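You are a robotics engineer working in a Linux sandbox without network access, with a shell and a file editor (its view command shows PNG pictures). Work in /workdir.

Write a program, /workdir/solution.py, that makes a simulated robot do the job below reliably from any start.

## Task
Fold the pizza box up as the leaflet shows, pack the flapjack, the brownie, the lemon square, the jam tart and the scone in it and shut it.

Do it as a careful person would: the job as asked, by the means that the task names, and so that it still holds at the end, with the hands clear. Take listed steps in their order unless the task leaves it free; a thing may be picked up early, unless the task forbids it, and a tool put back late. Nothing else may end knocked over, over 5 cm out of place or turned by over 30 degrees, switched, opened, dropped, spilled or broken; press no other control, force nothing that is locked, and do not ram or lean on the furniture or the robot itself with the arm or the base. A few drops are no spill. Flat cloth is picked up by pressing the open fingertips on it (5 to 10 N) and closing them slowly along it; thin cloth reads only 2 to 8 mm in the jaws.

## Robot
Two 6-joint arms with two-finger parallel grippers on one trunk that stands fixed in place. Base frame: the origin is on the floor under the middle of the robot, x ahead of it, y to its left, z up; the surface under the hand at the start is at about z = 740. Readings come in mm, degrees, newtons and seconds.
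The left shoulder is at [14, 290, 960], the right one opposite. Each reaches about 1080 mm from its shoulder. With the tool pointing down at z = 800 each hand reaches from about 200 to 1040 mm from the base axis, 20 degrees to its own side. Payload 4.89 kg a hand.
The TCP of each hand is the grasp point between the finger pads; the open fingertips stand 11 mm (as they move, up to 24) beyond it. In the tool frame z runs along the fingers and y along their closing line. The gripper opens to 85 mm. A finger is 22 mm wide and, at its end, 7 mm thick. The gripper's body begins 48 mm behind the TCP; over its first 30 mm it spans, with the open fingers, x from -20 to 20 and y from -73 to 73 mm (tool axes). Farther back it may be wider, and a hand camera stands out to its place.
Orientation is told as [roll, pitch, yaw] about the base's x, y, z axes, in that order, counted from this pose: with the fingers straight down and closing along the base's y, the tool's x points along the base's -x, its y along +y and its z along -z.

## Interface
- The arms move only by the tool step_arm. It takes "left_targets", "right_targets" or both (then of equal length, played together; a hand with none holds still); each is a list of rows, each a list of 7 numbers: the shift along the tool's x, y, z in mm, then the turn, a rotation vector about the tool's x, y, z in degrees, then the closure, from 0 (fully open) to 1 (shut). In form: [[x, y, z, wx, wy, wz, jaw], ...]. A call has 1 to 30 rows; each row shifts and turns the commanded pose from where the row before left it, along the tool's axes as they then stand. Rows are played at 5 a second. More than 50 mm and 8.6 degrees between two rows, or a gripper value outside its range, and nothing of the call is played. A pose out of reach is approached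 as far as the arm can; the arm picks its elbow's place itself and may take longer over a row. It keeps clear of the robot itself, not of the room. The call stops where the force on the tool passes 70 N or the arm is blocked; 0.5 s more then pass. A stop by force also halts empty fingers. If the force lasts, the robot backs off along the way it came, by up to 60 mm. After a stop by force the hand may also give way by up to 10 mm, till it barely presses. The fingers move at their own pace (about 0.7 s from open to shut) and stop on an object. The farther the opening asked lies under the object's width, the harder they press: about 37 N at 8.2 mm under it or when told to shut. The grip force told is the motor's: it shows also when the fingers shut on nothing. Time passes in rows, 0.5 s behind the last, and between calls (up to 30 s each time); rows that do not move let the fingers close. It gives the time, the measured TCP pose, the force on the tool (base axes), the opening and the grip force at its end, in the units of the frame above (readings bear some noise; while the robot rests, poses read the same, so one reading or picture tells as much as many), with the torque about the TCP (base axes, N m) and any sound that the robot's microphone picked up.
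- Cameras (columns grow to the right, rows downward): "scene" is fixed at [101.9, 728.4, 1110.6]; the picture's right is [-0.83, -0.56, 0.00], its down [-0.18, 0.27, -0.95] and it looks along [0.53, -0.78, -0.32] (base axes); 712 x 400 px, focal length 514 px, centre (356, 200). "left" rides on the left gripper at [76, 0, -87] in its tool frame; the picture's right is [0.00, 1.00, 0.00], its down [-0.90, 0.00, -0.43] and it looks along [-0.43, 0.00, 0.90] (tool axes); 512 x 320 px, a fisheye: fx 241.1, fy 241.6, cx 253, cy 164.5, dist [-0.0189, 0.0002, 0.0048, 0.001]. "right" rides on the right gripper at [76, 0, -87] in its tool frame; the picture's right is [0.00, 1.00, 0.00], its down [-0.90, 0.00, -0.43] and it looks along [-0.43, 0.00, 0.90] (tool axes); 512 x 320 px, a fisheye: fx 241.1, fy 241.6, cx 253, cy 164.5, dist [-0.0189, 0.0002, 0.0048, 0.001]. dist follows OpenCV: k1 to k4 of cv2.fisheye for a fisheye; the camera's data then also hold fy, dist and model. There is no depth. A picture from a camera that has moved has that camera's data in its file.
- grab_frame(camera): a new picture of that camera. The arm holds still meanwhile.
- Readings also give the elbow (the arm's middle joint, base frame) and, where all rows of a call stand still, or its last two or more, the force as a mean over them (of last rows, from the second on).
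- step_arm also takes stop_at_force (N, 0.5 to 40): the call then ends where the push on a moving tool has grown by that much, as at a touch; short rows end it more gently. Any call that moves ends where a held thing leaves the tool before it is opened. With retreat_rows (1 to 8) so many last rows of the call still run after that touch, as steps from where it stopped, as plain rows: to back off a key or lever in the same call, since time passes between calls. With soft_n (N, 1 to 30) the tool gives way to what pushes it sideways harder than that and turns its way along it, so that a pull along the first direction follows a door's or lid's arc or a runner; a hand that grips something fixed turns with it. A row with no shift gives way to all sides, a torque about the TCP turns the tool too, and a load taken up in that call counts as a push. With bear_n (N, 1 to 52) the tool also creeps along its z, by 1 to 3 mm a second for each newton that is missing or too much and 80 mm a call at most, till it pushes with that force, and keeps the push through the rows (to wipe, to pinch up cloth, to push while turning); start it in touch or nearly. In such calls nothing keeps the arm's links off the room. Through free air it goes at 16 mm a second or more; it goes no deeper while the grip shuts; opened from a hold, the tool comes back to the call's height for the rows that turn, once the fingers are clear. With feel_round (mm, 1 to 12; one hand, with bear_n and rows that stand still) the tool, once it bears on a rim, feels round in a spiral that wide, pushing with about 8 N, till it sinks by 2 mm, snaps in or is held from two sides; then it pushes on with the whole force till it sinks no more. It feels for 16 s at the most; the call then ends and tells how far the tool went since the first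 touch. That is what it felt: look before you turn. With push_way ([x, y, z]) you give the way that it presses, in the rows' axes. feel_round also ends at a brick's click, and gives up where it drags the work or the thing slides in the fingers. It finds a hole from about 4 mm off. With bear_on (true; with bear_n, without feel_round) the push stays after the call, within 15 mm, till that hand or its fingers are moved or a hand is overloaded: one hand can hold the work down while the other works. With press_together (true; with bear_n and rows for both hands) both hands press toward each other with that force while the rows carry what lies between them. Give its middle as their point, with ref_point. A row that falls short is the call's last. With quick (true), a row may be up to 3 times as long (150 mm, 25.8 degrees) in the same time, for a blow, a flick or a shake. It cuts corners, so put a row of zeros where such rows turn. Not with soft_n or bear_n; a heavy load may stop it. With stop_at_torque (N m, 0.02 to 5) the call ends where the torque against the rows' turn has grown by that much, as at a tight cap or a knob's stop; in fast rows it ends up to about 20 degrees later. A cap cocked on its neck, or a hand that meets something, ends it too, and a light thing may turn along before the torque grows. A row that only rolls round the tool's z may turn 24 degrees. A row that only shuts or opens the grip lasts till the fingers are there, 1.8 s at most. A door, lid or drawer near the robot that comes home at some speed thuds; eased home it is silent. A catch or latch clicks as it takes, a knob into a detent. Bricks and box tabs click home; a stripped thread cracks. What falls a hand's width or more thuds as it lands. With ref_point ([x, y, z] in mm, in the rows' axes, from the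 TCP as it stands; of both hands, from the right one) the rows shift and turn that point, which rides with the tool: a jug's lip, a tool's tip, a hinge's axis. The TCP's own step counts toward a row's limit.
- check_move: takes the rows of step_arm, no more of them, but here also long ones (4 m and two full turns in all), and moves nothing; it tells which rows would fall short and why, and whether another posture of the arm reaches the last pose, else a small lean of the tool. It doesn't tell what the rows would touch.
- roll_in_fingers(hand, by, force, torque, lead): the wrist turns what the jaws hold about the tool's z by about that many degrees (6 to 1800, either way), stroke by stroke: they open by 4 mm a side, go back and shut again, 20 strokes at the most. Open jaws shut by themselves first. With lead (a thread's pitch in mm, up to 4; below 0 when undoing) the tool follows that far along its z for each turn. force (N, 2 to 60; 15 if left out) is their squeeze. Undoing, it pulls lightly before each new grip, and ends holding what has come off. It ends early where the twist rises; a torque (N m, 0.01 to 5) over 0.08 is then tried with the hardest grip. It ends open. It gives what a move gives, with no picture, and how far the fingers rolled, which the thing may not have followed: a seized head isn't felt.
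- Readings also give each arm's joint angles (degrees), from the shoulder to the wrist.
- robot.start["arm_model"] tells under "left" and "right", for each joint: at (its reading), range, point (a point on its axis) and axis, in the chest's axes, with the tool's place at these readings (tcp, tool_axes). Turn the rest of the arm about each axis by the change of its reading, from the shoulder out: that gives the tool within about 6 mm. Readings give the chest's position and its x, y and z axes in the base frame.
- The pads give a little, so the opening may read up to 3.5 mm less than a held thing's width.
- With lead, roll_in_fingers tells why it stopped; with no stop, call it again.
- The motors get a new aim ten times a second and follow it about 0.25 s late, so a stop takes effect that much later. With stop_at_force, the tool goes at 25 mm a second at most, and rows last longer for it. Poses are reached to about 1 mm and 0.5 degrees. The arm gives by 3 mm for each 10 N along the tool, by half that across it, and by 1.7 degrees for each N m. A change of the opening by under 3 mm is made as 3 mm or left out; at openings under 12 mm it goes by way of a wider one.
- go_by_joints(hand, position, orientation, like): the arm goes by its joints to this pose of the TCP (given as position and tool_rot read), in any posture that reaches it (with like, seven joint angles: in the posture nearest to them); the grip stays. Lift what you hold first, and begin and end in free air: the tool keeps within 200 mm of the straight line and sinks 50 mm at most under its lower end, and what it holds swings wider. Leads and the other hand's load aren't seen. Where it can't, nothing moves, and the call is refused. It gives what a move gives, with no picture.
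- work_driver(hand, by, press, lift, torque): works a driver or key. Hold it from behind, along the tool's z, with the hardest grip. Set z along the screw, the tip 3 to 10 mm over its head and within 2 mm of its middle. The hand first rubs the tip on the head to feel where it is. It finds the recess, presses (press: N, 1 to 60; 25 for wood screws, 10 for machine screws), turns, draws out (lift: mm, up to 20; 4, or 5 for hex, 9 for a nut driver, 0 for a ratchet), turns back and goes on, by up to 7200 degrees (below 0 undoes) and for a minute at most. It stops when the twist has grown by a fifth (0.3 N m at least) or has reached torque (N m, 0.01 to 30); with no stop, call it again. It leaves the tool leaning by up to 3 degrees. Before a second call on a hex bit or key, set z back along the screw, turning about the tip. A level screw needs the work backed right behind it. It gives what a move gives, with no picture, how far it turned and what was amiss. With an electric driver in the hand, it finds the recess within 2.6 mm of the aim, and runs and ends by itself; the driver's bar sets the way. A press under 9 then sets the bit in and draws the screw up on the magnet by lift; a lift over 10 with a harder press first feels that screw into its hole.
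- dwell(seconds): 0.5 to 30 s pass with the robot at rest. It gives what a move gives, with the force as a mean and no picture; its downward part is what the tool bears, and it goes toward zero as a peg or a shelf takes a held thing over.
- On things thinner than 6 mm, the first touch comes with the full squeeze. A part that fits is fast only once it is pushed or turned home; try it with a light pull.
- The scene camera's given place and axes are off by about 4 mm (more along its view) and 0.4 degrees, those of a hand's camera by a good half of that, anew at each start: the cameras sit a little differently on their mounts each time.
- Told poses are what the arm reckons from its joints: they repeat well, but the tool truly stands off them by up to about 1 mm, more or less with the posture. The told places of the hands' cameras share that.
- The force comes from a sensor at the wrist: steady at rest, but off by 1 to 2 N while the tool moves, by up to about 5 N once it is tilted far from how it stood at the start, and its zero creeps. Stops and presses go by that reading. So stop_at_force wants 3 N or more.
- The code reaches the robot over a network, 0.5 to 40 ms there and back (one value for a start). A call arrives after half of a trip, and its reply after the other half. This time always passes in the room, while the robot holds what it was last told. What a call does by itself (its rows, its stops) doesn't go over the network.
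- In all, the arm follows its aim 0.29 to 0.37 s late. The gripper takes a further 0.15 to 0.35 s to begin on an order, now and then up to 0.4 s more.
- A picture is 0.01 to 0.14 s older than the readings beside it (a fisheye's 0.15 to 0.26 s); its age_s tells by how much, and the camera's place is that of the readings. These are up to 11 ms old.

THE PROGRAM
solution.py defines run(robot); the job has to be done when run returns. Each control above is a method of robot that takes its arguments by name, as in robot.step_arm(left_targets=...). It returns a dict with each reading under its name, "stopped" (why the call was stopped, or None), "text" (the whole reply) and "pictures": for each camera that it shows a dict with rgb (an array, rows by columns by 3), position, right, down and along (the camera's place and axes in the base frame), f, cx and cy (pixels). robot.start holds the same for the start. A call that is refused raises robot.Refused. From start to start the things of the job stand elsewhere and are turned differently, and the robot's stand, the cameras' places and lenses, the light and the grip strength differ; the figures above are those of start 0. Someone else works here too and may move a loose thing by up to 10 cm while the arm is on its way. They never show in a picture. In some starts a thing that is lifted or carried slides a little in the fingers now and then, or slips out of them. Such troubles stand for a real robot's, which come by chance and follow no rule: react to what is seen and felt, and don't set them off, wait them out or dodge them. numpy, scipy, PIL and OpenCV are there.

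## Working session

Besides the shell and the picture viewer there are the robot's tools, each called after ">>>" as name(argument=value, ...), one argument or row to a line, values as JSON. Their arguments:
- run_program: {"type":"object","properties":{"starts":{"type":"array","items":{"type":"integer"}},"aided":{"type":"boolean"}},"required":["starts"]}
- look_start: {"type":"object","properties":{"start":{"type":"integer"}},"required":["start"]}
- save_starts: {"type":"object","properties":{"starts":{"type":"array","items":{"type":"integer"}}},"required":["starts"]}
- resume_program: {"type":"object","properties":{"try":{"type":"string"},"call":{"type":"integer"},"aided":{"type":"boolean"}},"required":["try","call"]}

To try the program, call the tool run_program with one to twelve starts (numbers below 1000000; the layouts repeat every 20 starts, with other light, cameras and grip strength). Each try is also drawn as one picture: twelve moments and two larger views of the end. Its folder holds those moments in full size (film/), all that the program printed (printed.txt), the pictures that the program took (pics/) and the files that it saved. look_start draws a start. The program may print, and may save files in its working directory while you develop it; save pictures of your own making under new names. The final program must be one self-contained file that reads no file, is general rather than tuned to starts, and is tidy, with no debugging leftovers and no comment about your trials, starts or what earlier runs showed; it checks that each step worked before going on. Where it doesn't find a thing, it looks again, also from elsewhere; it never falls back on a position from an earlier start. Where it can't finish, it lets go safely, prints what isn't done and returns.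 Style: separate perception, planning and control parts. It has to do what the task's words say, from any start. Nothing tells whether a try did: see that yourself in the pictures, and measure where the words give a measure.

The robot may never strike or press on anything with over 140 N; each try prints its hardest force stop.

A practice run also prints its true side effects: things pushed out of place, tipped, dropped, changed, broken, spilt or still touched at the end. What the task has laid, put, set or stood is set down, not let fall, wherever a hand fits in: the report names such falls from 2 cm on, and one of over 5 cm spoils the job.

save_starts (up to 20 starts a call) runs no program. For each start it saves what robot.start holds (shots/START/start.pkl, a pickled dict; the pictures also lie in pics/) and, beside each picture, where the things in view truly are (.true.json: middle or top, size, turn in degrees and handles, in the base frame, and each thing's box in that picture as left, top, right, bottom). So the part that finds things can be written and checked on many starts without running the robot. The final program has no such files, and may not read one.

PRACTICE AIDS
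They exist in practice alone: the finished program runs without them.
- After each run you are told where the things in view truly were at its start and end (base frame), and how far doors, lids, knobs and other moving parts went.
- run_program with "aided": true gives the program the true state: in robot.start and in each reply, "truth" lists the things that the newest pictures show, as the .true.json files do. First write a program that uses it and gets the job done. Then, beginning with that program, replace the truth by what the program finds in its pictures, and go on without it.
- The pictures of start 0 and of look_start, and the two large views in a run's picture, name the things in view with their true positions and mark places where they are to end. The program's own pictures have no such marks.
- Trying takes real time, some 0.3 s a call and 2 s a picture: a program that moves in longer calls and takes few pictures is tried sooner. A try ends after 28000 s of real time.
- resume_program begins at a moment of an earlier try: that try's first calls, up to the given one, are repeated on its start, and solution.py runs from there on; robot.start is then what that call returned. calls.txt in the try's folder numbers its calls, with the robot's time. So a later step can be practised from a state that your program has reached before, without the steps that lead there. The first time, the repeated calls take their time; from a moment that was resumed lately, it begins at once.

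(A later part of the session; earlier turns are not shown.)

```bash
cd /workdir; wc -l src/*.py; cat src/0_head.py src/1_see.py
```

```text
  172 src/0_head.py
  257 src/1_see.py
  142 src/2_cakes.py
   51 src/3_eyes.py
  343 src/4_plan.py
  134 src/5_rig.py
  458 src/6_job.py
 1557 total
"""Folds the pizza box, packs the five cakes in it and shuts it.

Parts: geometry (frames and the card's model), perception (pictures to the state of
the box and the cakes), planning (tool paths) and control (moves, checks, retries).
Lengths are in mm, angles in degrees and forces in N.
"""
import re
from dataclasses import dataclass, field, replace
from functools import partial

import cv2
import numpy as np
from scipy.spatial.transform import Rotation

# ======================================================================================
# Geometry
# ======================================================================================

X, Y, Z = np.eye(3)
TABLE = 740.0                       # height of the table top
CARD = 2.75                         # thickness of the card
OPEN = 85.3                         # widest opening of a gripper
DOWN = np.diag([-1.0, 1.0, -1.0])   # tool axes with the fingers straight down
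HANDS = ("left", "right")


class Trouble(Exception):
    """A step cannot go on as planned."""


def sind(angle):
    return np.sin(np.radians(angle))


def cosd(angle):
    return np.cos(np.radians(angle))


def wrap(angle, period=360.0):
    """The equivalent of an angle that lies nearest to zero."""
    return (angle + period / 2) % period - period / 2


def turn(x=0.0, y=0.0, z=0.0):
    """Matrix of a rotation vector."""
    return cv2.Rodrigues(np.radians([x, y, z]))[0]


def facing(yaw, lean_x=0.0, lean_y=0.0):
    """Tool axes pointing down, turned by yaw, with the wrist leaning toward +x and +y."""
    return turn(-lean_y, lean_x) @ turn(z=yaw) @ DOWN


def attitude(axes):
    """The yaw and the two leans from which `facing` makes these axes."""
    up = -axes[:, 2]
    lean_x, lean_y = up[:2] * np.degrees(np.arccos(min(1.0, up[2]))) / (np.hypot(*up[:2]) + 1e-9)
    level = turn(-lean_y, lean_x).T @ axes @ DOWN
    return np.array([np.degrees(np.arctan2(level[1, 0], level[0, 0])), lean_x, lean_y])


def tip_length(gap):
    """How far the fingertips stand beyond the TCP at this opening."""
    return np.sqrt(57.15 ** 2 - (gap / 2 - 6.7) ** 2) - 32.85


@dataclass(frozen=True, eq=False)
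class Pose:
    """Place, axes and opening of a gripper."""
    place: np.ndarray
    axes: np.ndarray
    gap: float

    def shifted(self, x=0.0, y=0.0, z=0.0):
        return replace(self, place=self.place + [x, y, z])

    def opened(self, gap):
        return replace(self, gap=gap)

    @property
    def tip(self):
        return self.place + tip_length(self.gap) * self.axes[:, 2]


def at_tip(point, axes, gap=0.0, toward=None):
    """Pose with the middle of the fingertips, or the tip on the side `toward`, at a point."""
    side = 0.0 if toward is None else np.sign(axes[:, 1] @ toward) * gap / 2
    return Pose(np.asarray(point, float) - axes @ [0, side, tip_length(gap)], axes, gap)


@dataclass(frozen=True, eq=False)
class Panel:
    """A face of the flat blank. It folds up about the line `hinge` along `out`."""
    parent: str
    out: np.ndarray
    hinge: float
    outline: list


def symmetric(*half):
    return [*half, *[(-x, y) for x, y in reversed(half)]]


def lay_out_blank():
    """The panels in the box's frame: origin under the base's middle, +y to the front wall."""
    panels = {
        "base": Panel("", Y, 0.0, symmetric((86.5, -91.5), (86.5, 91.5))),
        "front wall": Panel("base", Y, 91.5, symmetric((88.5, 91.5), (88.5, 139))),
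        "wall top": Panel("front wall", Y, 139, symmetric((84, 139), (84, 146))),
        "inner wall": Panel("wall top", Y, 146, symmetric(
            (84.5, 146), (81, 193.2), (65, 193.2), (63, 196.2), (32, 196.2), (30, 193.2))),
        "back wall": Panel("base", -Y, 91.5, symmetric((87.5, -91.5), (87.5, -140))),
        "lid": Panel("back wall", -Y, 140, symmetric((82.5, -140), (82.5, -313))),
        "flap": Panel("lid", -Y, 313, symmetric((78.5, -313), (66.2, -354))),
    }
    for side, sign in (("far", 1), ("near", -1)):
        for name, parent, out, hinge, outline in (
            ("side", "base", sign * X, 86.5, [(86.5, -89), (135, -89), (135, 88), (86.5, 88)]),
            ("front ear", f"{side} side", Y, 88,
             [(90.5, 88), (133.5, 88), (133.5, 128), (123, 148.3), (90.5, 148.3)]),
            ("back ear", f"{side} side", -Y, 89,
             [(90, -89), (133.8, -89), (133.8, -123.5), (123, -144), (90, -144)]),
            ("wing", "lid", sign * X, 82,
             [(82, -147), (100, -153.5), (114, -170), (123.5, -192), (123.5, -292), (82, -307)]),
        ):
            panels[f"{side} {name}"] = Panel(parent, out, hinge, [(sign * x, y) for x, y in outline])
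    return panels


PANELS = lay_out_blank()
CREASES = [name for name in PANELS if name != "base"]
PLACEMENT = ["x", "y", "yaw"]


class Box(dict):
    """State of the box: x, y and yaw of its base, and the angle of each crease."""

    def but(self, changes):
        return Box({**self, **changes})

    @property
    def origin(self):
        return np.array([self["x"], self["y"], TABLE])

    @property
    def axes(self):
        return turn(z=self["yaw"])

    def point(self, local):
        return self.origin + np.asarray(local, float) @ self.axes.T

    def local(self, point):
        return (np.asarray(point, float) - self.origin) @ self.axes

    def pose(self, local):
        return Pose(self.point(local.place), self.axes @ local.axes, local.gap)

    def path(self, poses):
        return [self.pose(pose) for pose in poses]

    def frames(self):
        """For each panel, the rotation and shift that take the flat blank to where it is."""
        frames = {"base": (self.axes, self.origin)}
        for name in CREASES:
            panel = PANELS[name]
            axes, shift = frames[panel.parent]
            pivot = panel.out * panel.hinge + Z * CARD / 2
            folded = axes @ turn(panel.out[1] * self[name], -panel.out[0] * self[name])
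            frames[name] = folded, shift + (axes - folded) @ pivot
        return frames


# ======================================================================================
# Perception
# ======================================================================================

CARD_OVER_TABLE = 0.4       # by how much the card's colour is usually warmer than the table's
DARK = 45                   # below this green level a pixel's colour tells nothing


@dataclass
class Camera:
    """What is learnt about a camera: its mount's error and how it renders the table."""
    mount: np.ndarray = field(default_factory=lambda: np.zeros(6))
    table_warmth: float = 0.0
    table_greenness: float = 0.0
    card_warmth: float = CARD_OVER_TABLE


def sample(image, pixels):
    """Values of an image at pixel places (any shape by 2); zero outside of it."""
    flat = pixels.reshape(pixels.shape[0], -1, 2).astype(np.float32)
    values = cv2.remap(image, flat, None, cv2.INTER_LINEAR)
    return values.reshape(pixels.shape[:-1] + image.shape[2:])


def warmth(rgb):
    return np.log((rgb[..., 0] + 2) / (rgb[..., 2] + 2))


def greenness(rgb):
    return np.log((rgb[..., 1] + 2) ** 2 / ((rgb[..., 0] + 2) * (rgb[..., 2] + 2)))


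class View:
    """A picture together with the camera that took it."""

    def __init__(self, name, picture, camera):
        self.name, self.camera, self.lens = name, camera, picture
        self.rgb = np.asarray(picture["rgb"], np.float32)
        self.smooth = cv2.GaussianBlur(self.rgb, (0, 0), 1.0)
        self.place = np.asarray(picture["position"], float)
        self.axes = np.column_stack([picture[key] for key in ("right", "down", "along")])
        self.clipped = np.mean(self.rgb.min(-1) > 245) > 0.06

    def above_fingers(self):
        """The part of a hand camera's view that its own fingers leave free."""
        return View(self.name, {**self.lens, "rgb": self.rgb[:205]}, self.camera)

    def project(self, points, mount=None):
        mount = self.camera.mount if mount is None else mount
        x, y, z = np.moveaxis((points - self.place) @ (self.axes @ turn(*mount[3:])) - mount[:3], -1, 0)
        if self.lens.get("model") == "fisheye":
            radius = np.hypot(x, y) + 1e-9
            angle = np.minimum(np.arctan2(radius, z), 1.7)
            scale = angle * np.polyval([*self.lens["dist"][::-1], 1], angle ** 2) / radius
        else:
            scale = 1 / np.maximum(z, 1.0)
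        return np.stack([self.lens["f"] * scale * x + self.lens["cx"],
                         self.lens.get("fy", self.lens["f"]) * scale * y + self.lens["cy"]], -1)

    def cardness(self, rgb):
        """+1 where a colour is the card's, -1 where it is the table's, 0 where neither."""
        known = self.camera
        level = (warmth(rgb) - known.table_warmth) / (known.card_warmth - known.table_warmth)
        is_card = (level > 0.55) & (level < 2.5)
        is_table = (level < 0.4) & (greenness(rgb) > known.table_greenness - 0.13)
        return (rgb[..., 1] > DARK) * (1.0 * is_card - is_table)

    def draw(self, faces, shrink=1):
        """Mask of the picture that flat faces, given by their rims, would cover."""
        mask = np.zeros((self.rgb.shape[0] // shrink, self.rgb.shape[1] // shrink), np.uint8)
        pixels = (self.project(np.concatenate(faces)) + 0.5) / shrink - 0.5
        corners = np.round(np.clip(pixels, -2000, 2000) * 16).astype(np.int32)
        for rim in np.split(corners, np.cumsum([len(face) for face in faces[:-1]])):
            cv2.fillPoly(mask, [rim], 1, shift=4)
        return mask


def table_grid(x_range, y_range, pitch, z=TABLE):
    x, y = np.meshgrid(np.arange(*x_range, pitch), np.arange(*y_range, pitch), indexing="ij")
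    return np.stack([x, y, np.full(x.shape, z)], -1).astype(float)


# ---- the box -------------------------------------------------------------------------

def rim_of(outline, spacing):
    """Points all round an outline, its corners among them, and its direction at each."""
    corners = np.column_stack([outline, np.full(len(outline), CARD / 2)])
    points, ways = [], []
    for start, end in zip(corners, np.roll(corners, -1, 0)):
        length = np.linalg.norm(end - start)
        count = max(1, round(length / spacing))
        points += [start + (end - start) * i / count for i in range(count)]
        ways += [(end - start) / length * (i > 0) for i in range(count)]
    return np.array(points), np.array(ways)


FINE_RIMS = {name: rim_of(panel.outline, 4.0) for name, panel in PANELS.items()}
COARSE_RIMS = {name: rim_of(panel.outline, 30.0) for name, panel in PANELS.items()}


def faces_of(box, rims=COARSE_RIMS):
    return [rims[name][0] @ axes.T + shift for name, (axes, shift) in box.frames().items()]


def find_blank(views):
    """Where the flat blank lies on the table, roughly, or None if it doesn't show."""
    pitch, radius = 5.0, 58
    grid = table_grid((0, 1100), (-700, 800), pitch)
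    within_reach = (np.abs(grid[..., 0] - 520) < 220) & (np.abs(grid[..., 1]) < 500)
    evidence = np.zeros(grid.shape[:2], np.float32)
    for view in views:
        rgb = sample(view.smooth, view.project(grid))
        lit = within_reach & (rgb[..., 1] > DARK)
        if lit.any():
            view.camera.table_warmth = np.percentile(warmth(rgb[lit]), 15)
            view.camera.card_warmth = view.camera.table_warmth + CARD_OVER_TABLE
            evidence += view.cardness(rgb)
    flat = Box.fromkeys(PLACEMENT + CREASES, 0.0)
    middle = np.array([0.0, -80.0, 0.0])
    best_score, best = 0.35, None
    for yaw in range(-180, 180, 4):
        box = flat.but({"yaw": yaw})
        shape = np.zeros((2 * radius + 1,) * 2, np.uint8)
        for face in faces_of(box):
            corners = (face - box.point(middle))[:, 1::-1] / pitch + radius
            cv2.fillPoly(shape, [np.round(corners * 16).astype(np.int32)], 1, shift=4)
        pattern = 2.0 * shape - cv2.dilate(shape, np.ones((9, 9), np.uint8))
        scores = cv2.matchTemplate(np.clip(evidence, -1, 1), pattern.astype(np.float32), cv2.TM_CCORR)
        row, column = np.unravel_index(scores.argmax(), scores.shape)
        if scores.max() / np.abs(pattern).sum() > best_score:
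            best_score = scores.max() / np.abs(pattern).sum()
            x, y, _ = grid[row + radius, column + radius] - box.axes @ middle
            best = box.but({"x": x, "y": y})
    return best


def learn_colours(views, box):
    """Sets each camera's colours of card and table from the blank and its surroundings."""
    for camera in {id(view.camera): view.camera for view in views}.values():
        card, table = [], []
        for view in (view for view in views if view.camera is camera):
            mask, lit = view.draw(faces_of(box)), view.smooth[..., 1] > DARK
            around = cv2.dilate(mask, np.ones((31, 31))) - cv2.dilate(mask, np.ones((11, 11)))
            card.append(view.smooth[lit & (cv2.erode(mask, np.ones((7, 7))) > 0)])
            table.append(view.smooth[lit & (around > 0)])
        card, table = np.concatenate(card), np.concatenate(table)
        if min(len(card), len(table)) > 300:
            camera.card_warmth = np.median(warmth(card))
            camera.table_warmth = np.median(warmth(table))
            camera.table_greenness = np.median(greenness(table))


def search_box(views, box, loose):
    """Moves the box, and swings the loose creases, till the model best covers the card."""
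    shrink = 2
    evidence = [cv2.resize(view.cardness(view.smooth).astype(np.float32), None, fx=1 / shrink,
                           fy=1 / shrink, interpolation=cv2.INTER_AREA) for view in views]

    def cover(state):
        faces = faces_of(state)
        return sum(float(e[view.draw(faces, shrink) > 0].sum()) for view, e in zip(views, evidence))

    def best_of(states):
        scores = [cover(state) for state in states]
        return states[int(np.argmax(scores))] if max(scores) > scores[0] + 25 else states[0]

    def slide(state):
        for step in (24, 12, 6):
            for _ in range(8):
                moves = [("x", step), ("y", step), ("yaw", step / 3)]
                better = best_of([state] + [state.but({key: state[key] + sign * size})
                                            for key, size in moves for sign in (-1, 1)])
                if better is state:
                    break
                state = better
        return state

    box = slide(box)
    for name in loose:
        box = best_of([box] + [box.but({name: angle}) for angle in range(0, 121, 10)])
    return slide(box) if loose else box


def match_edges(view, box, reach):
    """Pairs the model's silhouette with the picture's card-to-table edges near it.

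    Gives the indices of the rim points, the picture's normals there and how far along
    its normal each point ought to show.
    """
    frames = box.frames()
    points = np.concatenate(faces_of(box, FINE_RIMS))
    ways = np.concatenate([FINE_RIMS[name][1] @ axes.T for name, (axes, _) in frames.items()])
    thick = np.concatenate([np.tile(axes[:, 2], (len(FINE_RIMS[name][0]), 1))
                            for name, (axes, _) in frames.items()])
    pixels = view.project(points)
    tangents = view.project(points + ways) - pixels
    lengths = np.linalg.norm(tangents, axis=1)
    normals = tangents[:, ::-1] * [1, -1] / np.maximum(lengths, 1e-9)[:, None]
    mask = view.draw(faces_of(box))
    normals[sample(mask, pixels + 3 * normals) > 0] *= -1
    bulge = np.abs(np.sum((view.project(points + thick * CARD / 2) - pixels) * normals, 1))
    probes = pixels[:, None] + np.array([-2.5, 2.5, 5.0])[:, None] * normals[:, None]
    index = np.flatnonzero((lengths > 0.25) & np.all(sample(mask, probes) == [1, 0, 0], 1))
    if not len(index):
        return index, normals[index], np.zeros(0)
    pixels, normals, bulge = pixels[index], normals[index], bulge[index]

    steps = np.arange(-reach - 3, reach + 3.1, 0.5)
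    line = pixels[:, None] + (bulge[:, None] + steps)[..., None] * normals[:, None]
    sharp, smooth = sample(view.rgb, line), sample(view.smooth, line)
    inside, outside = smooth[:, :-13], smooth[:, 13:]
    ratio = (inside + outside)[..., 0] / ((inside + outside)[..., 2] + 1e-6)
    before, after = (part[..., 0] - ratio * part[..., 2] for part in (sharp[:, 6:-7], sharp[:, 7:-6]))
    contrast = (warmth(inside) - warmth(outside)) / (view.camera.card_warmth - view.camera.table_warmth)
    is_edge = ((before > 0) & (after <= 0) & (contrast > 0.5)
               & (view.cardness(inside) > 0) & (view.cardness(outside) < 0))
    offsets = np.where(is_edge, steps[6:-7] + 0.5 * before / np.maximum(before - after, 1e-6), np.inf)
    offsets = offsets[np.arange(len(index)), np.abs(offsets).argmin(1)]
    found = np.isfinite(offsets)
    return index[found], normals[found], (np.sum(pixels * normals, 1) + bulge + offsets)[found]


def fit_box(views, start, expected, spread, calibrate=False):
    """Fits the box to the card's edges in the views, weighed against what is expected.

    `spread` tells how far each value may be off the expected one. With `calibrate` the
    cameras' mounts are fitted too. Gives the box and how far each value may still be off.
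    """
    keys, box = list(spread), start
    cameras = list({view.name: view.camera for view in views}.items()) if calibrate else []
    sigmas = [spread[key] for key in keys]
    for name, _ in cameras:
        sigmas += [5, 5, 10, 0.5, 0.5, 0.5] if name == "scene" else [2.5, 2.5, 3.5, 0.3, 0.3, 0.3]
    for reach in (14, 10, 6, 4, 3, 3):
        normal_matrix = np.diag(np.power(sigmas, -2.0))
        drift = [box[key] - expected[key] for key in keys] + [v for _, c in cameras for v in c.mount]
        gradient = -normal_matrix @ drift
        points = np.concatenate(faces_of(box, FINE_RIMS))
        nudged = np.array([np.concatenate(faces_of(box.but({key: box[key] + 0.1}), FINE_RIMS)) for key in keys])
        for view in views:
            index, normals, wanted = match_edges(view, box, reach)
            shown = np.sum(view.project(points[index]) * normals, -1)
            columns = list(np.sum(view.project(nudged[:, index]) * normals, -1))
            for name, camera in cameras:
                columns += [np.sum(view.project(points[index], camera.mount + nudge) * normals, -1)
                            if name == view.name else shown for nudge in 0.1 * np.eye(6)]
            slopes = (np.array(columns) - shown) / 0.1
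            weights = 0.5 / (1 + ((wanted - shown) / (reach / 3)) ** 2) ** 2
            normal_matrix += (slopes * weights) @ slopes.T
            gradient += (slopes * weights) @ (wanted - shown)
        step = np.linalg.solve(normal_matrix, gradient)
        box = box.but({key: box[key] + change for key, change in zip(keys, step)})
        for (_, camera), change in zip(cameras, step[len(keys):].reshape(-1, 6)):
            camera.mount = camera.mount + change
    return box, dict(zip(keys, np.sqrt(np.diag(np.linalg.inv(normal_matrix)))))
```

```bash
cd /workdir; cat src/2_cakes.py src/3_eyes.py src/5_rig.py
```

```text
# ---- the cakes -----------------------------------------------------------------------

CAKE_FOOT = TABLE + 3.5     # about where a cake's foot is, on the tray or in the box


@dataclass(frozen=True)
class Cake:
    """A cake to pack. It is gripped across its width, which lies along its yaw."""
    name: str
    colour: str
    width: float
    length: float
    height: float
    round: bool = False
    taper: float = 1.0

    @property
    def grip(self):
        """The opening that holds it and leaves no dent."""
        return 0.93 * self.width

    @property
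    def wide(self):
        """The opening with which the fingers come down round it."""
        return self.width + 13

    @property
    def symmetry(self):
        """The turn after which it looks the same."""
        return 1.0 if self.round else 90.0 if abs(self.length - self.width) < 4 else 180.0

    def rim(self):
        """Points round its top, seen from above, and the outward normals there."""
        if self.round:
            normals = np.array([turn(z=angle) @ X for angle in range(0, 360, 15)])
            return normals * self.width / 2, normals
        half = np.array([self.width, self.length, 0]) / 2
        normals = np.repeat([X, Y, -X, -Y], 6, axis=0)
        along = np.cross(Z, normals) * np.tile(np.linspace(-0.85, 0.85, 6), 4)[:, None]
        return (normals + along) * half, normals


CAKES = (
    Cake("flapjack", "orange", 36, 50, 18),
    Cake("brownie", "brown", 42, 42, 20),
    Cake("lemon square", "pale", 41, 41, 19.5),
    Cake("jam tart", "red", 45, 45, 18, round=True, taper=0.75),
    Cake("scone", "orange", 45, 45, 18, round=True),
)


@dataclass(frozen=True, eq=False)
class Sighting:
    """Where a cake was seen, and how well its shape fitted (0 to 1)."""
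    place: np.ndarray
    yaw: float
    score: float


def can_show(view, cake):
    """In an overexposed picture a pale cake is as white as the tray."""
    return not (view.clipped and cake.colour == "pale")


def likely_places(view, cake, grid, pitch):
    """The grid's points round which the picture has the colour of this cake's top."""
    rgb = sample(view.smooth, view.project(grid))
    known = view.camera
    warm = warmth(rgb) - known.table_warmth
    green = greenness(rgb) - max(known.table_greenness, 0.22)    # Overexposed, the table loses its tint.
    level = rgb[..., 1]
    light = level / (cv2.medianBlur(level.astype(np.uint8), int(50 / pitch) * 2 + 1) + 1.0)
    shows = {
        "orange": (light > 0.72) & (((warm > 0.66) & (green > -0.2)) | ((warm > 0.3) & (green > 0.15))),
        "brown": (light < 1.0) & (warm > 0.12) & (warm < 0.75) & (green < -0.26) & (green > -0.75),
        "pale": (light > 1.1) & (warm > -0.02) & (warm < 0.5) & ((green > -0.12) | (level > 240)),
        "red": green < -0.8,
    }[cake.colour].astype(np.float32)

    def mean_within(image, size):
        return cv2.blur(image, (int(size / pitch) | 1,) * 2)

    return grid[(mean_within(shows, 22) > 0.7) & (mean_within(shows, 74) < 0.62)]


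def outline_scores(view, cake, places, yaw):
    """How clearly the picture shows the cake's edges if its top's middle is at each place."""
    points, normals = (part @ turn(z=yaw).T for part in cake.rim())
    top = places[:, None] + points
    foot = places[:, None] + points * cake.taper - cake.height * Z
    sight = view.place - top
    side_seen = np.sum((sight * cake.height / sight[..., 2:] - points * (1 - cake.taper)) * normals, -1)
    weights = np.concatenate([np.ones(top.shape[:2]), np.clip(side_seen / 3, 0, 1)], 1)
    blur = max(1.5, 2.2 * np.linalg.norm(sight, axis=-1).mean() / view.lens["f"])
    rims, across = np.concatenate([top, foot], 1), blur * np.concatenate([normals, normals])
    inner, outer = (sample(view.smooth, view.project(rims + sign * across)) for sign in (-1, 1))
    step = np.linalg.norm(np.log((inner + 15) / (outer + 15)), axis=-1) * (outer.max(-1) > 0)
    return np.sum(weights * step / (step + 0.22), 1) / weights.sum(1)


def fit_cake(view, cake, places):
    """The best fit of the cake's shape at or near one of these places."""
    def best_of(places, yaws):
        scores = np.array([outline_scores(view, cake, places, yaw) for yaw in yaws])
        which_yaw, which_place = np.unravel_index(scores.argmax(), scores.shape)
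        return Sighting(places[which_place], yaws[which_yaw], scores.max())

    best = best_of(places, np.arange(0, cake.symmetry, 7.5))
    for size in (1.2, 0.4):
        nearby = best.place + size * table_grid((-3, 4), (-3, 4), 1, 0).reshape(-1, 3)
        best = best_of(nearby, [0.0] if cake.round else best.yaw + 2 * size * np.arange(-2, 3))
    return best


def find_cake(view, cake, centre, radius, foot=CAKE_FOOT):
    """Looks for a cake within a square about a place. Gives a Sighting or None."""
    pitch, margin = 2.0, 50
    (x, y), reach = centre[:2], radius + margin
    grid = table_grid((x - reach, x + reach), (y - reach, y + reach), pitch, foot + cake.height)
    places = likely_places(view, cake, grid, pitch)
    places = places[np.abs(places[:, :2] - [x, y]).max(1) < radius]
    places = places[::1 + len(places) // 1500]
    rivals = [other for other in CAKES if other.colour == cake.colour and other is not cake]
    for _ in range(3):
        if not len(places):
            break
        seen = fit_cake(view, cake, places)
        here = np.linalg.norm(places - seen.place, axis=1) < 25
        if seen.score < 0.45:
            break
        if all(fit_cake(view, rival, np.vstack([seen.place, places[here]])).score < seen.score for rival in rivals):
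            return seen
        places = places[~here]
    return None


def still_lies(view, cake, seen):
    """Whether the cake's outline shows where it was seen. In the hand's shade its colour may not."""
    again = fit_cake(view, cake, seen.place[None])
    return again.score > 0.45 and np.linalg.norm(again.place - seen.place) < 4.5


# ---- keeping track -------------------------------------------------------------------

class Eyes:
    """Takes pictures, and keeps the state of the box up to date from them."""

    def __init__(self, rig):
        self.rig = rig
        self.cameras = {name: Camera() for name in ("scene", *HANDS)}
        self.box = None
        self.assumed = dict.fromkeys(CREASES, 0.0)      # crease angles as last measured
        self.slack = dict.fromkeys(CREASES, 1.5)        # how far they may have strayed

    def views_of(self, pictures):
        return [View(name, picture, self.cameras[name]) for name, picture in pictures.items()]

    def views(self, *names):
        return self.views_of(self.rig.pictures(names or self.cameras))

    def discover(self, views):
        """Finds the flat blank without knowing where it was. Tells whether it did."""
        self.box = find_blank(views)
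        if self.box is not None:
            for _ in range(2):
                learn_colours(views, self.box)
                self.box, _ = fit_box(views, self.box, self.box, {"x": 20, "y": 20, "yaw": 5})
        return self.box is not None

    def calibrate(self, views):
        """Learns the cameras' colours and mounts from several views of the flat blank."""
        learn_colours(views, self.box)
        self.box, _ = fit_box(views, self.box, self.box, {"x": 20, "y": 20, "yaw": 5}, calibrate=True)

    def assume(self, angles, slack):
        self.assumed.update(angles)
        self.slack.update(dict.fromkeys(angles, slack))

    def look(self, expected=None):
        """Finds the box again, and measures the creases that should now stand as expected."""
        expected = expected or {}
        spread = {"x": 10, "y": 10, "yaw": 3, **self.slack, **dict.fromkeys(expected, 12.0)}
        for _ in range(3):
            views = self.views()
            start = search_box(views, self.box.but({**self.assumed, **expected}), list(expected))
            box, doubt = fit_box(views, start, start, spread)
            if max(doubt["x"], doubt["y"]) < 2.0:
                self.box = box
                self.assume({name: box[name] for name in expected}, 3.0)
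                return box
        raise Trouble("the box is not to be seen")


# ======================================================================================
# Control
# ======================================================================================

class Rig:
    """Moves the hands along poses in the room, and reads what they feel."""

    WRIST_MIDDLE = {"left": -20.0, "right": 20.0}   # the yaw about which each wrist turns freely

    def __init__(self, robot):
        self.robot, self.reading, self.heard = robot, robot.start, ""
        self.aim = {hand: self.pose(hand) for hand in HANDS}
        chest = np.array(robot.start["chest position"])
        self.bases = {hand: chest + robot.start["arm_model"][hand]["point"][0] for hand in HANDS}

    def pose(self, hand):
        axes = Rotation.from_euler("xyz", self.reading[f"{hand}_tool_rot"], degrees=True).as_matrix() @ DOWN
        return Pose(np.array(self.reading[f"{hand}_position"], float), axes,
                    min(OPEN, self.reading[f"{hand}_finger_gap"]))

    def force(self, hand):
        return np.array(self.reading.get(f"{hand}_mean force") or self.reading[f"{hand}_ft_force"], float)

    def grip(self, hand):
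        return self.reading[f"{hand}_grip_force"]

    def wait(self, seconds):
        self.reading = self.robot.dwell(seconds=max(0.5, seconds))

    def pictures(self, names):
        """Pictures are a little older than their cameras' places, so the arms settle first."""
        self.wait(0.5)
        return {name: self.robot.grab_frame(camera=name)["pictures"][name] for name in names}

    def subdivide(self, hand, path, step, spin):
        """The path cut into rows of at most `step` mm and `spin` degrees."""
        def angles_of(pose):
            yaw, *lean = attitude(pose.axes)
            return np.array([self.WRIST_MIDDLE[hand] + wrap(yaw - self.WRIST_MIDDLE[hand]), *lean])

        poses = []
        for start, end in zip([self.aim[hand], *path], path):
            shift, first = end.place - start.place, angles_of(start)
            change = angles_of(end) - first
            count = int(np.ceil(max(1, np.linalg.norm(shift) / step - 1e-6,
                                    (abs(change[0]) + np.hypot(*change[1:])) / spin)))
            poses += [Pose(start.place + shift * share, facing(*(first + change * share)), end.gap)
                      for share in np.arange(1, count + 1) / count]
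        return poses

    def rows(self, hand, poses):
        return [[*map(float, start.axes.T @ (end.place - start.place)),
                 *map(float, Rotation.from_matrix(start.axes.T @ end.axes).as_rotvec(degrees=True)),
                 float(np.clip(1 - end.gap / OPEN, 0, 1))]
                for start, end in zip([self.aim[hand], *poses], poses)]

    def resync(self, hand):
        """Takes the measured pose for the commanded one. They agree while nothing pushes the hand."""
        self.aim[hand] = self.pose(hand).opened(self.aim[hand].gap)

    def move(self, paths, step=48.0, spin=8.4, still_holds=None, **options):
        """Plays a path for each hand. Tells whether it ended at a touch (with stop_at_force).

        A stop for a slip in the fingers is passed over unless `still_holds` says no.
        """
        slips = 0
        while any(paths.values()):
            paths = {hand: self.subdivide(hand, path, step, spin) for hand, path in paths.items()}
            length = max(map(len, paths.values()))
            paths = {hand: path + path[-1:] * (length - len(path)) for hand, path in paths.items()}
            played = min(length, 30)
            try:
                self.reading = self.robot.step_arm(
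                    **{f"{hand}_targets": self.rows(hand, path[:played]) for hand, path in paths.items()}, **options)
            except self.robot.Refused as refusal:
                raise Trouble(f"a move was refused: {refusal}") from refusal
            text = self.reading["text"]
            self.heard += " ".join(re.findall(r"heard:.*", text))
            row = re.search(r"stopped in row (\d+)", text)
            played = min(played, int(row[1])) if row else played
            self.aim.update({hand: path[played - 1] for hand, path in paths.items()})
            if self.reading["stopped"] or "out of reach" in text:
                for hand in paths:
                    self.resync(hand)
                if "left the tool" not in text:
                    if "stop_at_force" in options and "out of reach" not in text:
                        return True
                    raise Trouble(self.reading["stopped"] or "a pose is out of reach")
                slips, played = slips + 1, played - 1
                if slips > 6 or (still_holds and not still_holds()):
                    raise Trouble("what was held has slipped out")
            paths = {hand: path[played:] for hand, path in paths.items()}
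        return False

    def go(self, hand, *path, **options):
        return self.move({hand: path}, **options)

    def travel(self, goals, height=95.0):
        """Takes hands to their goals with the fingertips at least this high over the table."""
        def raised(hand, pose):
            lift = TABLE + height - pose.tip[2]
            return within_reach(self.bases[hand], pose.shifted(z=lift)) if lift > 1 else pose

        paths = {}
        for hand, goal in goals.items():
            self.resync(hand)
            way = [self.aim[hand], raised(hand, self.aim[hand]), raised(hand, goal), goal]
            paths[hand] = [end for start, end in zip(way, way[1:])
                           if np.linalg.norm(end.place - start.place) > 1 or end is goal]
        self.move(paths)
        for hand in goals:
            self.resync(hand)

    def hold_down(self, hand, pose, newtons):
        """Sets the fingertips down gently at a pose and keeps them pressing there."""
        self.go(hand, *[pose.shifted(z=z) for z in (25, 12, 6, 2, -2, -6)])
        aim = self.aim[hand]
        self.go(hand, *[aim] * 5, bear_n=newtons, bear_on=True, push_way=[float(v) for v in aim.axes.T @ -Z])
        self.resync(hand)

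    def rise(self, hand, by):
        self.resync(hand)
        self.go(hand, self.aim[hand].shifted(z=by))
        self.resync(hand)

    def reaches(self, hand, path):
        """Asks the robot whether it can take a hand through these poses."""
        poses = self.subdivide(hand, path, 400.0, 90.0)
        try:
            return "short" not in self.robot.check_move(**{f"{hand}_targets": self.rows(hand, poses)})["text"]
        except self.robot.Refused:
            return False
```

```bash
cd /workdir; cat src/4_plan.py
```

```text
# ======================================================================================
# Planning: tool poses, in the box's frame unless said otherwise
# ======================================================================================

AWAY = {"left": facing(0, 0, 35), "right": facing(0, 0, -40)}   # leaning clear of the other hand
PARKED = {"left": at_tip([20, 290, 230], facing(0, 15), OPEN),
          "right": at_tip([30, -640, 230], facing(0, 15), OPEN)}
CLEAR_OF_BOX = {"left": at_tip([30, 150, 170], facing(0, 15)), "right": at_tip([30, -230, 170], facing(0, 15))}
CALIBRATION_POSES = [
    {"left": at_tip([10, 70, 240], facing(0, 15), OPEN), "right": at_tip([10, -250, 240], facing(0, 15), OPEN)},
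    {"left": at_tip([20, 40, 150], facing(-80), OPEN), "right": at_tip([20, -230, 150], facing(80), OPEN)},
    {"left": at_tip([20, 130, 200], facing(70, 0, -10), OPEN), "right": at_tip([20, -300, 200], facing(-70, 0, 10), OPEN)},
]


def other(hand):
    return HANDS[hand == "left"]


def within_reach(base, pose):
    """A pose in the room, moved toward or away from an arm's base as far as its reach asks."""
    x, y, z = pose.place - 242 * pose.axes[:, 2] - base
    farthest = np.hypot(np.sqrt(max(0.0, 817 ** 2 - z ** 2)) + 100, 133) - 14
    change = np.clip(np.hypot(x, y), 292, farthest) / np.hypot(x, y) - 1
    return pose.shifted(x * change, y * change)


def in_reach(base, pose):
    return np.allclose(within_reach(base, pose).place, pose.place)


# ---- panels that lie flat ------------------------------------------------------------

@dataclass(frozen=True)
class Fold:
    """How one open finger folds a panel up from flat while the other hand pins the card."""
    crease: str
    width: float        # from the crease to the panel's edge
    hand: str
    yaw: float
    start: float        # where along the crease the finger takes the edge ...
    end: float          # ... and where it goes from there, clear of the pinning hand
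    pin: tuple
    peak: float         # the card springs back, so the finger goes this far ...
    hold: float         # ... and stays for so many seconds
    rest: float         # the angle that this should leave
    least: float        # the angle that will do

    @property
    def out(self):
        return PANELS[self.crease].out

    def finger(self, out, up, along=None):
        """Pose with the outer fingertip so far out from the crease and up from the table."""
        along = self.start if along is None else along
        point = (PANELS[self.crease].hinge + out) * self.out + up * Z + along * np.abs(np.cross(self.out, Z))
        return at_tip(point, facing(self.yaw, *(4 * self.out[:2])), OPEN, self.out)

    def arc(self, radius, first, last):
        """Up round the crease, pressing on the panel's edge."""
        return [self.finger(radius * cosd(a), radius * sind(a)) for a in np.arange(first, last + 1, 5)]

    def swing(self, first, peak):
        """Under the lifted panel's edge and over with it. Gives the way there and the way back."""
        radius, there, back = 0.72 * self.width, [], []
        for angle in np.linspace(first, peak, int((peak - first) / 8) + 2):
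            if angle < 90:
                out = self.width * cosd(angle) - np.interp(angle, [12, 45, 70], [6, 4, 0])
                up = np.clip(self.width * sind(angle) - 9, 1, radius)
            else:
                out, up = radius * cosd(angle), max(3, radius * sind(angle) + CARD / 2 * (1 - cosd(angle)))
            along = np.interp(angle, [55, 100], [self.start, self.end])
            there.append(self.finger(out + CARD / 2 * sind(angle), up, along))
            if angle > min(self.rest - 14, peak - 1):
                back.insert(0, there[-1])
        return there, back[1::2] + back[-1:]


PRIED = 12.0    # about where a panel stays once it has been pried off the table
SIDES = [Fold("far side", 48.5, "left", -90, 0, 45, (-30, -15), 157, 14, 84, 79),
         Fold("near side", 48.5, "right", 90, 0, -45, (25, 15), 157, 14, 84, 79)]
INNER_WALL = Fold("inner wall", 47.5, "left", 0, 0, 0, (0, -15), 165, 1, 83, 70)
# The wings are creased only half way: pressing outward on the sides, they keep the lid shut.
WINGS = [Fold("near wing", 41.5, "right", 90, -215, -262, (38, -200), 95, 0, 45, 36),
         Fold("far wing", 41.5, "right", 90, -215, -262, (-38, -200), 95, 0, 45, 36)]
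FLAP = Fold("flap", 41.5, "right", 0, 10, -48, (10, -200), 180, 6, 102, 99)


# ---- ears ----------------------------------------------------------------------------

@dataclass(frozen=True)
class Ear:
    """How the closed fingers sweep an ear of a standing side round into the box.

    They lean back and push low. A push at the top would tip the side and jam the ear.
    """
    side: str
    end: str
    hand: str

    @property
    def crease(self):
        return f"{self.side} {self.end} ear"

    def fingers(self, way, lean, swivel):
        """Poses from how far the tips are in from the side and out from the ear's crease."""
        panel, across = PANELS[self.crease], PANELS[f"{self.side} side"].out
        axes = turn(z=swivel * across[0] * panel.out[1]) @ facing(0, 0, lean * panel.out[1])
        return [at_tip((87.5 - inward) * across + (panel.hinge + outward) * panel.out + 14 * Z, axes)
                for inward, outward in way]

    def sweeps(self):
        """Ways there and back, the best first. Near its base an arm has to lean more."""
        there = [(-32, 40), (-10, 42), (10, 40), (26, 31), (38, 14), (41, -4), (36, -18), (28, -25), (22.5, -26)]
        back = [(38, -14), (43, 2), (44, 16)]
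        for leans in ((30, 0), (40, 0), (42, 10), (45, 20), (45, 28)):
            yield self.fingers(there, *leans), self.fingers(back, *leans)


FRONT_EARS = [Ear("far", "front", "left"), Ear("near", "front", "left")]
BACK_EARS = [Ear("far", "back", "right"), Ear("near", "back", "right")]


# ---- the front wall ------------------------------------------------------------------

ROLL_X = -22.0      # where along the front wall the left hand works, leaving room for the right


def inner_wall_swing(first):
    """Over with the inner wall. The creases before it yield too, so the arc starts low."""
    way = [(50, 4), (40, 5), (34, 14), (27, 22), (18, 28), (8, 32)]
    way += [(33 * cosd(a), 33 * sind(a) + 4) for a in range(90, 171, 10)] + [(-33, 7)]
    there = [INNER_WALL.finger(out, up) for out, up in way]
    return there[0 if first < 30 else 3:], there[-3:5:-2] + [INNER_WALL.finger(16, 32)]


def on_inner_wall(wall, curl, gap, back=0.0):
    """Fingers astride the inner wall's edge, with it and the front wall at these angles."""
    y = 91.5 + 54.5 * cosd(wall) + (27 + back) * cosd(wall + curl)
    z = CARD / 2 + 54.5 * sind(wall) + (27 + back) * sind(wall + curl)
    return at_tip([0, y, z], facing(0, 0, 90 - wall - curl), gap)


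def behind_front_wall(way):
    """Poses from the outer fingertip's y and z, the hand's lean and its opening."""
    return [at_tip([ROLL_X, y, z], facing(0, 0, lean), gap, Y) for y, z, lean, gap in way]


FRONT_WALL_RAISE = behind_front_wall([
    (165, 95, 10, OPEN), (165, 40, 30, OPEN), (150, 8, 30, OPEN), (130, 9, 30, OPEN), (122, 18, 30, OPEN),
    (114, 27, 33, OPEN), (104, 34, 36, OPEN), (94, 38, 40, OPEN), (94, 38, 40, 46), (94, 38, 40, 46)])
FRONT_WALL_ROLL = behind_front_wall([
    (94, 38, 30, 46), (94, 38, 20, 42), (94, 38, 10, 38), (95, 38, 0, 34), (101, 35, 0, 34),
    (102, 31, 0, 34), (102, 28, 0, 28), (100, 24, 0, 22), (97, 24, 0, 16), (94, 24, 0, 10)])


def astride_front_wall(z, gap):
    return at_tip([ROLL_X, 86, z], facing(0), gap)


def over_tab(y, z):
    """The long way of the closed fingertips lies across the wall, so they cannot slip off it."""
    return at_tip([52, y, z], facing(-90, 12, -40))


# ---- the lid -------------------------------------------------------------------------

def backward(angle):
    """Direction of a panel of the lid's chain that has come up by this angle."""
    return np.array([0.0, -cosd(angle), sind(angle)])


BACK_HINGE = np.array([0.0, -91.5, CARD / 2])


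def on_lid(wall, lid, along, inward):
    """The point so far along the lid from its crease and so far off it toward the inside."""
    return BACK_HINGE + 48.5 * backward(wall) + along * backward(wall + lid) + inward * backward(wall + lid + 90)


def on_flap(angle, flap, tilt, gap, back=0.0):
    """Fingers astride the flap, with the lid lifted by this angle. The tilt spares the arm's reach."""
    turned = 1.1 * angle + flap
    point = BACK_HINGE + (221.5 - min(angle, 20) / 13) * backward(angle) + (12 + back) * backward(turned)
    lean = turned - 90 + np.interp(angle, [0, 15, 30], [0, -1, -5])
    return at_tip(point, facing(0, 0, lean) @ turn(y=-tilt), gap)


def lid_lifts(flap):
    """Ways to lift the flat lid by its flap so that it stays ajar, the best first."""
    for peak, tilt in ((55, 0), (55, 15), (55, 30), (50, 15), (50, 30), (45, 15)):
        at = partial(on_flap, flap=flap, tilt=tilt)
        yield [at(0, gap=40, back=70), at(0, gap=40, back=30), at(0, gap=40), *[at(0, gap=0)] * 3,
               *[at(angle, gap=0) for angle in (*range(5, peak, 5), *[peak] * 18, *np.linspace(peak - 6, 15, 6))],
               *[at(15, gap=40)] * 3, at(15, gap=40, back=60)]


def lid_push(ajar):
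    """Behind the lid, up with it and the back wall, and then over with the lid alone."""
    first = np.clip(ajar - 10, 1.3, 7)
    up = [BACK_HINGE + [0, -250, 203 * sind(first)]]
    up += [BACK_HINGE + 203 * backward(angle) for angle in (first, *range(14, 95, 8))]
    over = [on_lid(90, lid, 152, -8) for lid in (15, 25, 35, 43, 50, 57)]
    return [at_tip(point, AWAY["right"]) for point in up + over]


def box_shift(box):
    """How far to push the box from the left arm's base, so that both hands fit beside it."""
    return min(100.0, box["y"] - 200) if box["y"] > 265 else 0.0


def at_front(y, z):
    """Open fingers side by side before the front wall."""
    return at_tip([0, y + 11, z], facing(-90, 0, 8), OPEN)


def at_wings(wall, lid, half_width, inward=22.0):
    """Poses of both hands, closed, one outside each wing."""
    poses = {}
    for hand, sign, leans in (("left", 1, [10, 35, 35, 0]), ("right", -1, [5, 18, 10, -20])):
        axes = facing(0, sign * np.interp(half_width, [78, 95], [15, 7]),
                      np.interp(wall + lid, [73, 98, 120, 165], leans))
        poses[hand] = at_tip(on_lid(wall, lid, 122, inward) + sign * (half_width * X - 11 * axes[:, 0]), axes)
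    return poses


def lid_descent(wall, lid):
    """Angles of back wall and lid on the way down. The lid leads, or the box would slide."""
    way = [(wall + 2, lid + 10), (max(50, wall + 3), max(48, lid + 11))]
    way += [(max(w, wall + 3), max(l, lid + 11)) for w, l in ((60, 50), (73, 52), (83, 55), (90, 60))]
    return way[:4], way[4:] + [(92, 69), (92, 77)]


def on_top(lid, axes):
    return at_tip(on_lid(90.5, lid, 135, -CARD / 2), axes)


def at_flap(y, z):
    return at_tip([0, y, z], facing(0, 0, 55))


# ---- the cakes -----------------------------------------------------------------------

# Each cake's place in the box, and the yaws of the hand that leave its fingers room there.
SLOTS = {
    "flapjack": ((0, -3), (90, -90)),
    "brownie": ((47, 29), (0, 180)),
    "lemon square": ((-47, 29), (0, 180)),
    "jam tart": ((47, -35), (0, 180)),
    "scone": ((-47, -35), (0, 180)),
}
# Places to look for cakes from, in pairs: what two views agree on lies at a cake's height.
LOOKOUTS = [(hand, at_tip([x, y, z] - aside * axes[:, 1], axes, OPEN)) for hand, x, y, z, axes in (
    ("right", 70, -510, 230, facing(0, 15)),
    ("right", 210, -520, 230, facing(0, 15)),
    ("right", -50, -510, 230, facing(0, 15)),
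    ("left", 70, -330, 290, facing(-90, 0, 25)),
    ("right", 300, -540, 230, facing(0, 15)),
    ("right", 60, -270, 280, facing(0, 15)),
    ("left", 60, 90, 280, facing(0, 15))) for aside in (0, 90)]
GRIP_DEPTH = 3.5    # the fingertips stay this far above a held cake's foot
CARRY = 265.0       # height of the fingertips over the raised lid


def is_packed(box, seen):
    x, y, _ = box.local(seen.place)
    return abs(x) < 55 and -56 < y < 53


@dataclass(frozen=True, eq=False)
class Transfer:
    """How a cake is taken to its slot. Poses are in the room's frame."""
    cake: Cake
    hand: str
    source: np.ndarray
    source_yaw: float
    target: np.ndarray
    target_yaw: float
    tilt: float         # about the closing line, so the cake stays level

    def pose(self, place, yaw, lift, gap):
        axes = turn(z=yaw) @ facing(0, self.tilt)
        tip = [*place[:2], CAKE_FOOT + GRIP_DEPTH + 11 * abs(sind(self.tilt)) + lift]
        return at_tip(tip, axes, self.cake.width).opened(gap)

    def pick(self, lift, gap):
        return self.pose(self.source, self.source_yaw, lift, gap)

    def put(self, lift, gap):
        return self.pose(self.target, self.target_yaw, lift, gap)

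    def following(self, before, now):
        """The same transfer into a box that has moved."""
        return replace(self, target=now.point(before.local(self.target)),
                       target_yaw=self.target_yaw + now["yaw"] - before["yaw"])

    def carry(self, box, gap):
        """From above the cake to above its slot, over the lid if that is in the way."""
        (x0, y0, _), (x1, _, _) = box.local(self.source), box.local(self.target)
        if y0 > -90:
            return [self.pick(80, gap), self.put(80, gap)]
        middle = box.point([np.clip((x0 + x1) / 2, -10, 30), -240, 0])
        halfway = (self.source_yaw + self.target_yaw) / 2
        return [self.pick(150 if y0 < -330 else CARRY, gap), self.pose(middle, halfway, CARRY, gap),
                self.pose(box.point([x1 / 2, -80, 0]), self.target_yaw, CARRY, gap), self.put(80, gap)]


def finger_room(transfer, neighbours):
    """The least gap between the opened fingers and the other cakes."""
    axes = turn(z=transfer.source_yaw)
    room = np.inf
    for cake, seen in neighbours:
        rim = (seen.place + cake.rim()[0] @ turn(z=seen.yaw).T - transfer.source) @ axes
        beyond = np.abs(rim[:, :2]) - [12 + 16 * abs(sind(transfer.tilt)), transfer.cake.width / 2 + 19]
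        room = min(room, beyond.max(1).min())
    return room


def plan_transfers(box, bases, cake, seen, neighbours):
    """The ways to take a cake to its slot that are within reach, the best first."""
    slot, slot_yaws = SLOTS[cake.name]
    target = box.point([*slot, 0])
    step = 15.0 if cake.round else cake.symmetry
    ranked = []
    for hand in HANDS:
        for tilt in (0, 10, -10, 18, -18, 25):
            for source_yaw in wrap(seen.yaw + 90 + np.arange(0, 360, step)):
                for slot_yaw in slot_yaws:
                    target_yaw = box["yaw"] + slot_yaw * (1 if hand == "right" else -1)
                    transfer = Transfer(cake, hand, seen.place, source_yaw, target, target_yaw, tilt)
                    leans_to_lid = tilt * sind(target_yaw - box["yaw"]) < -11
                    leans_to_wall = tilt * cosd(slot_yaw) * slot[0] > 11 * 47
                    poses = [transfer.pick(0, OPEN), *transfer.carry(box, OPEN), transfer.put(0, OPEN)]
                    if leans_to_lid or leans_to_wall or abs(source_yaw) > 125:
                        continue
                    if all(in_reach(bases[hand], pose) for pose in poses):
                        cramped = max(0.0, 4 - finger_room(transfer, neighbours))
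                        cost = (200 * (hand == "left") + 25 * cramped + 4 * abs(tilt)
                                + 0.3 * abs(source_yaw) + 0.3 * abs(target_yaw - source_yaw))
                        ranked.append((cost, transfer))
    return [transfer for _, transfer in sorted(ranked, key=lambda entry: entry[0])]
```

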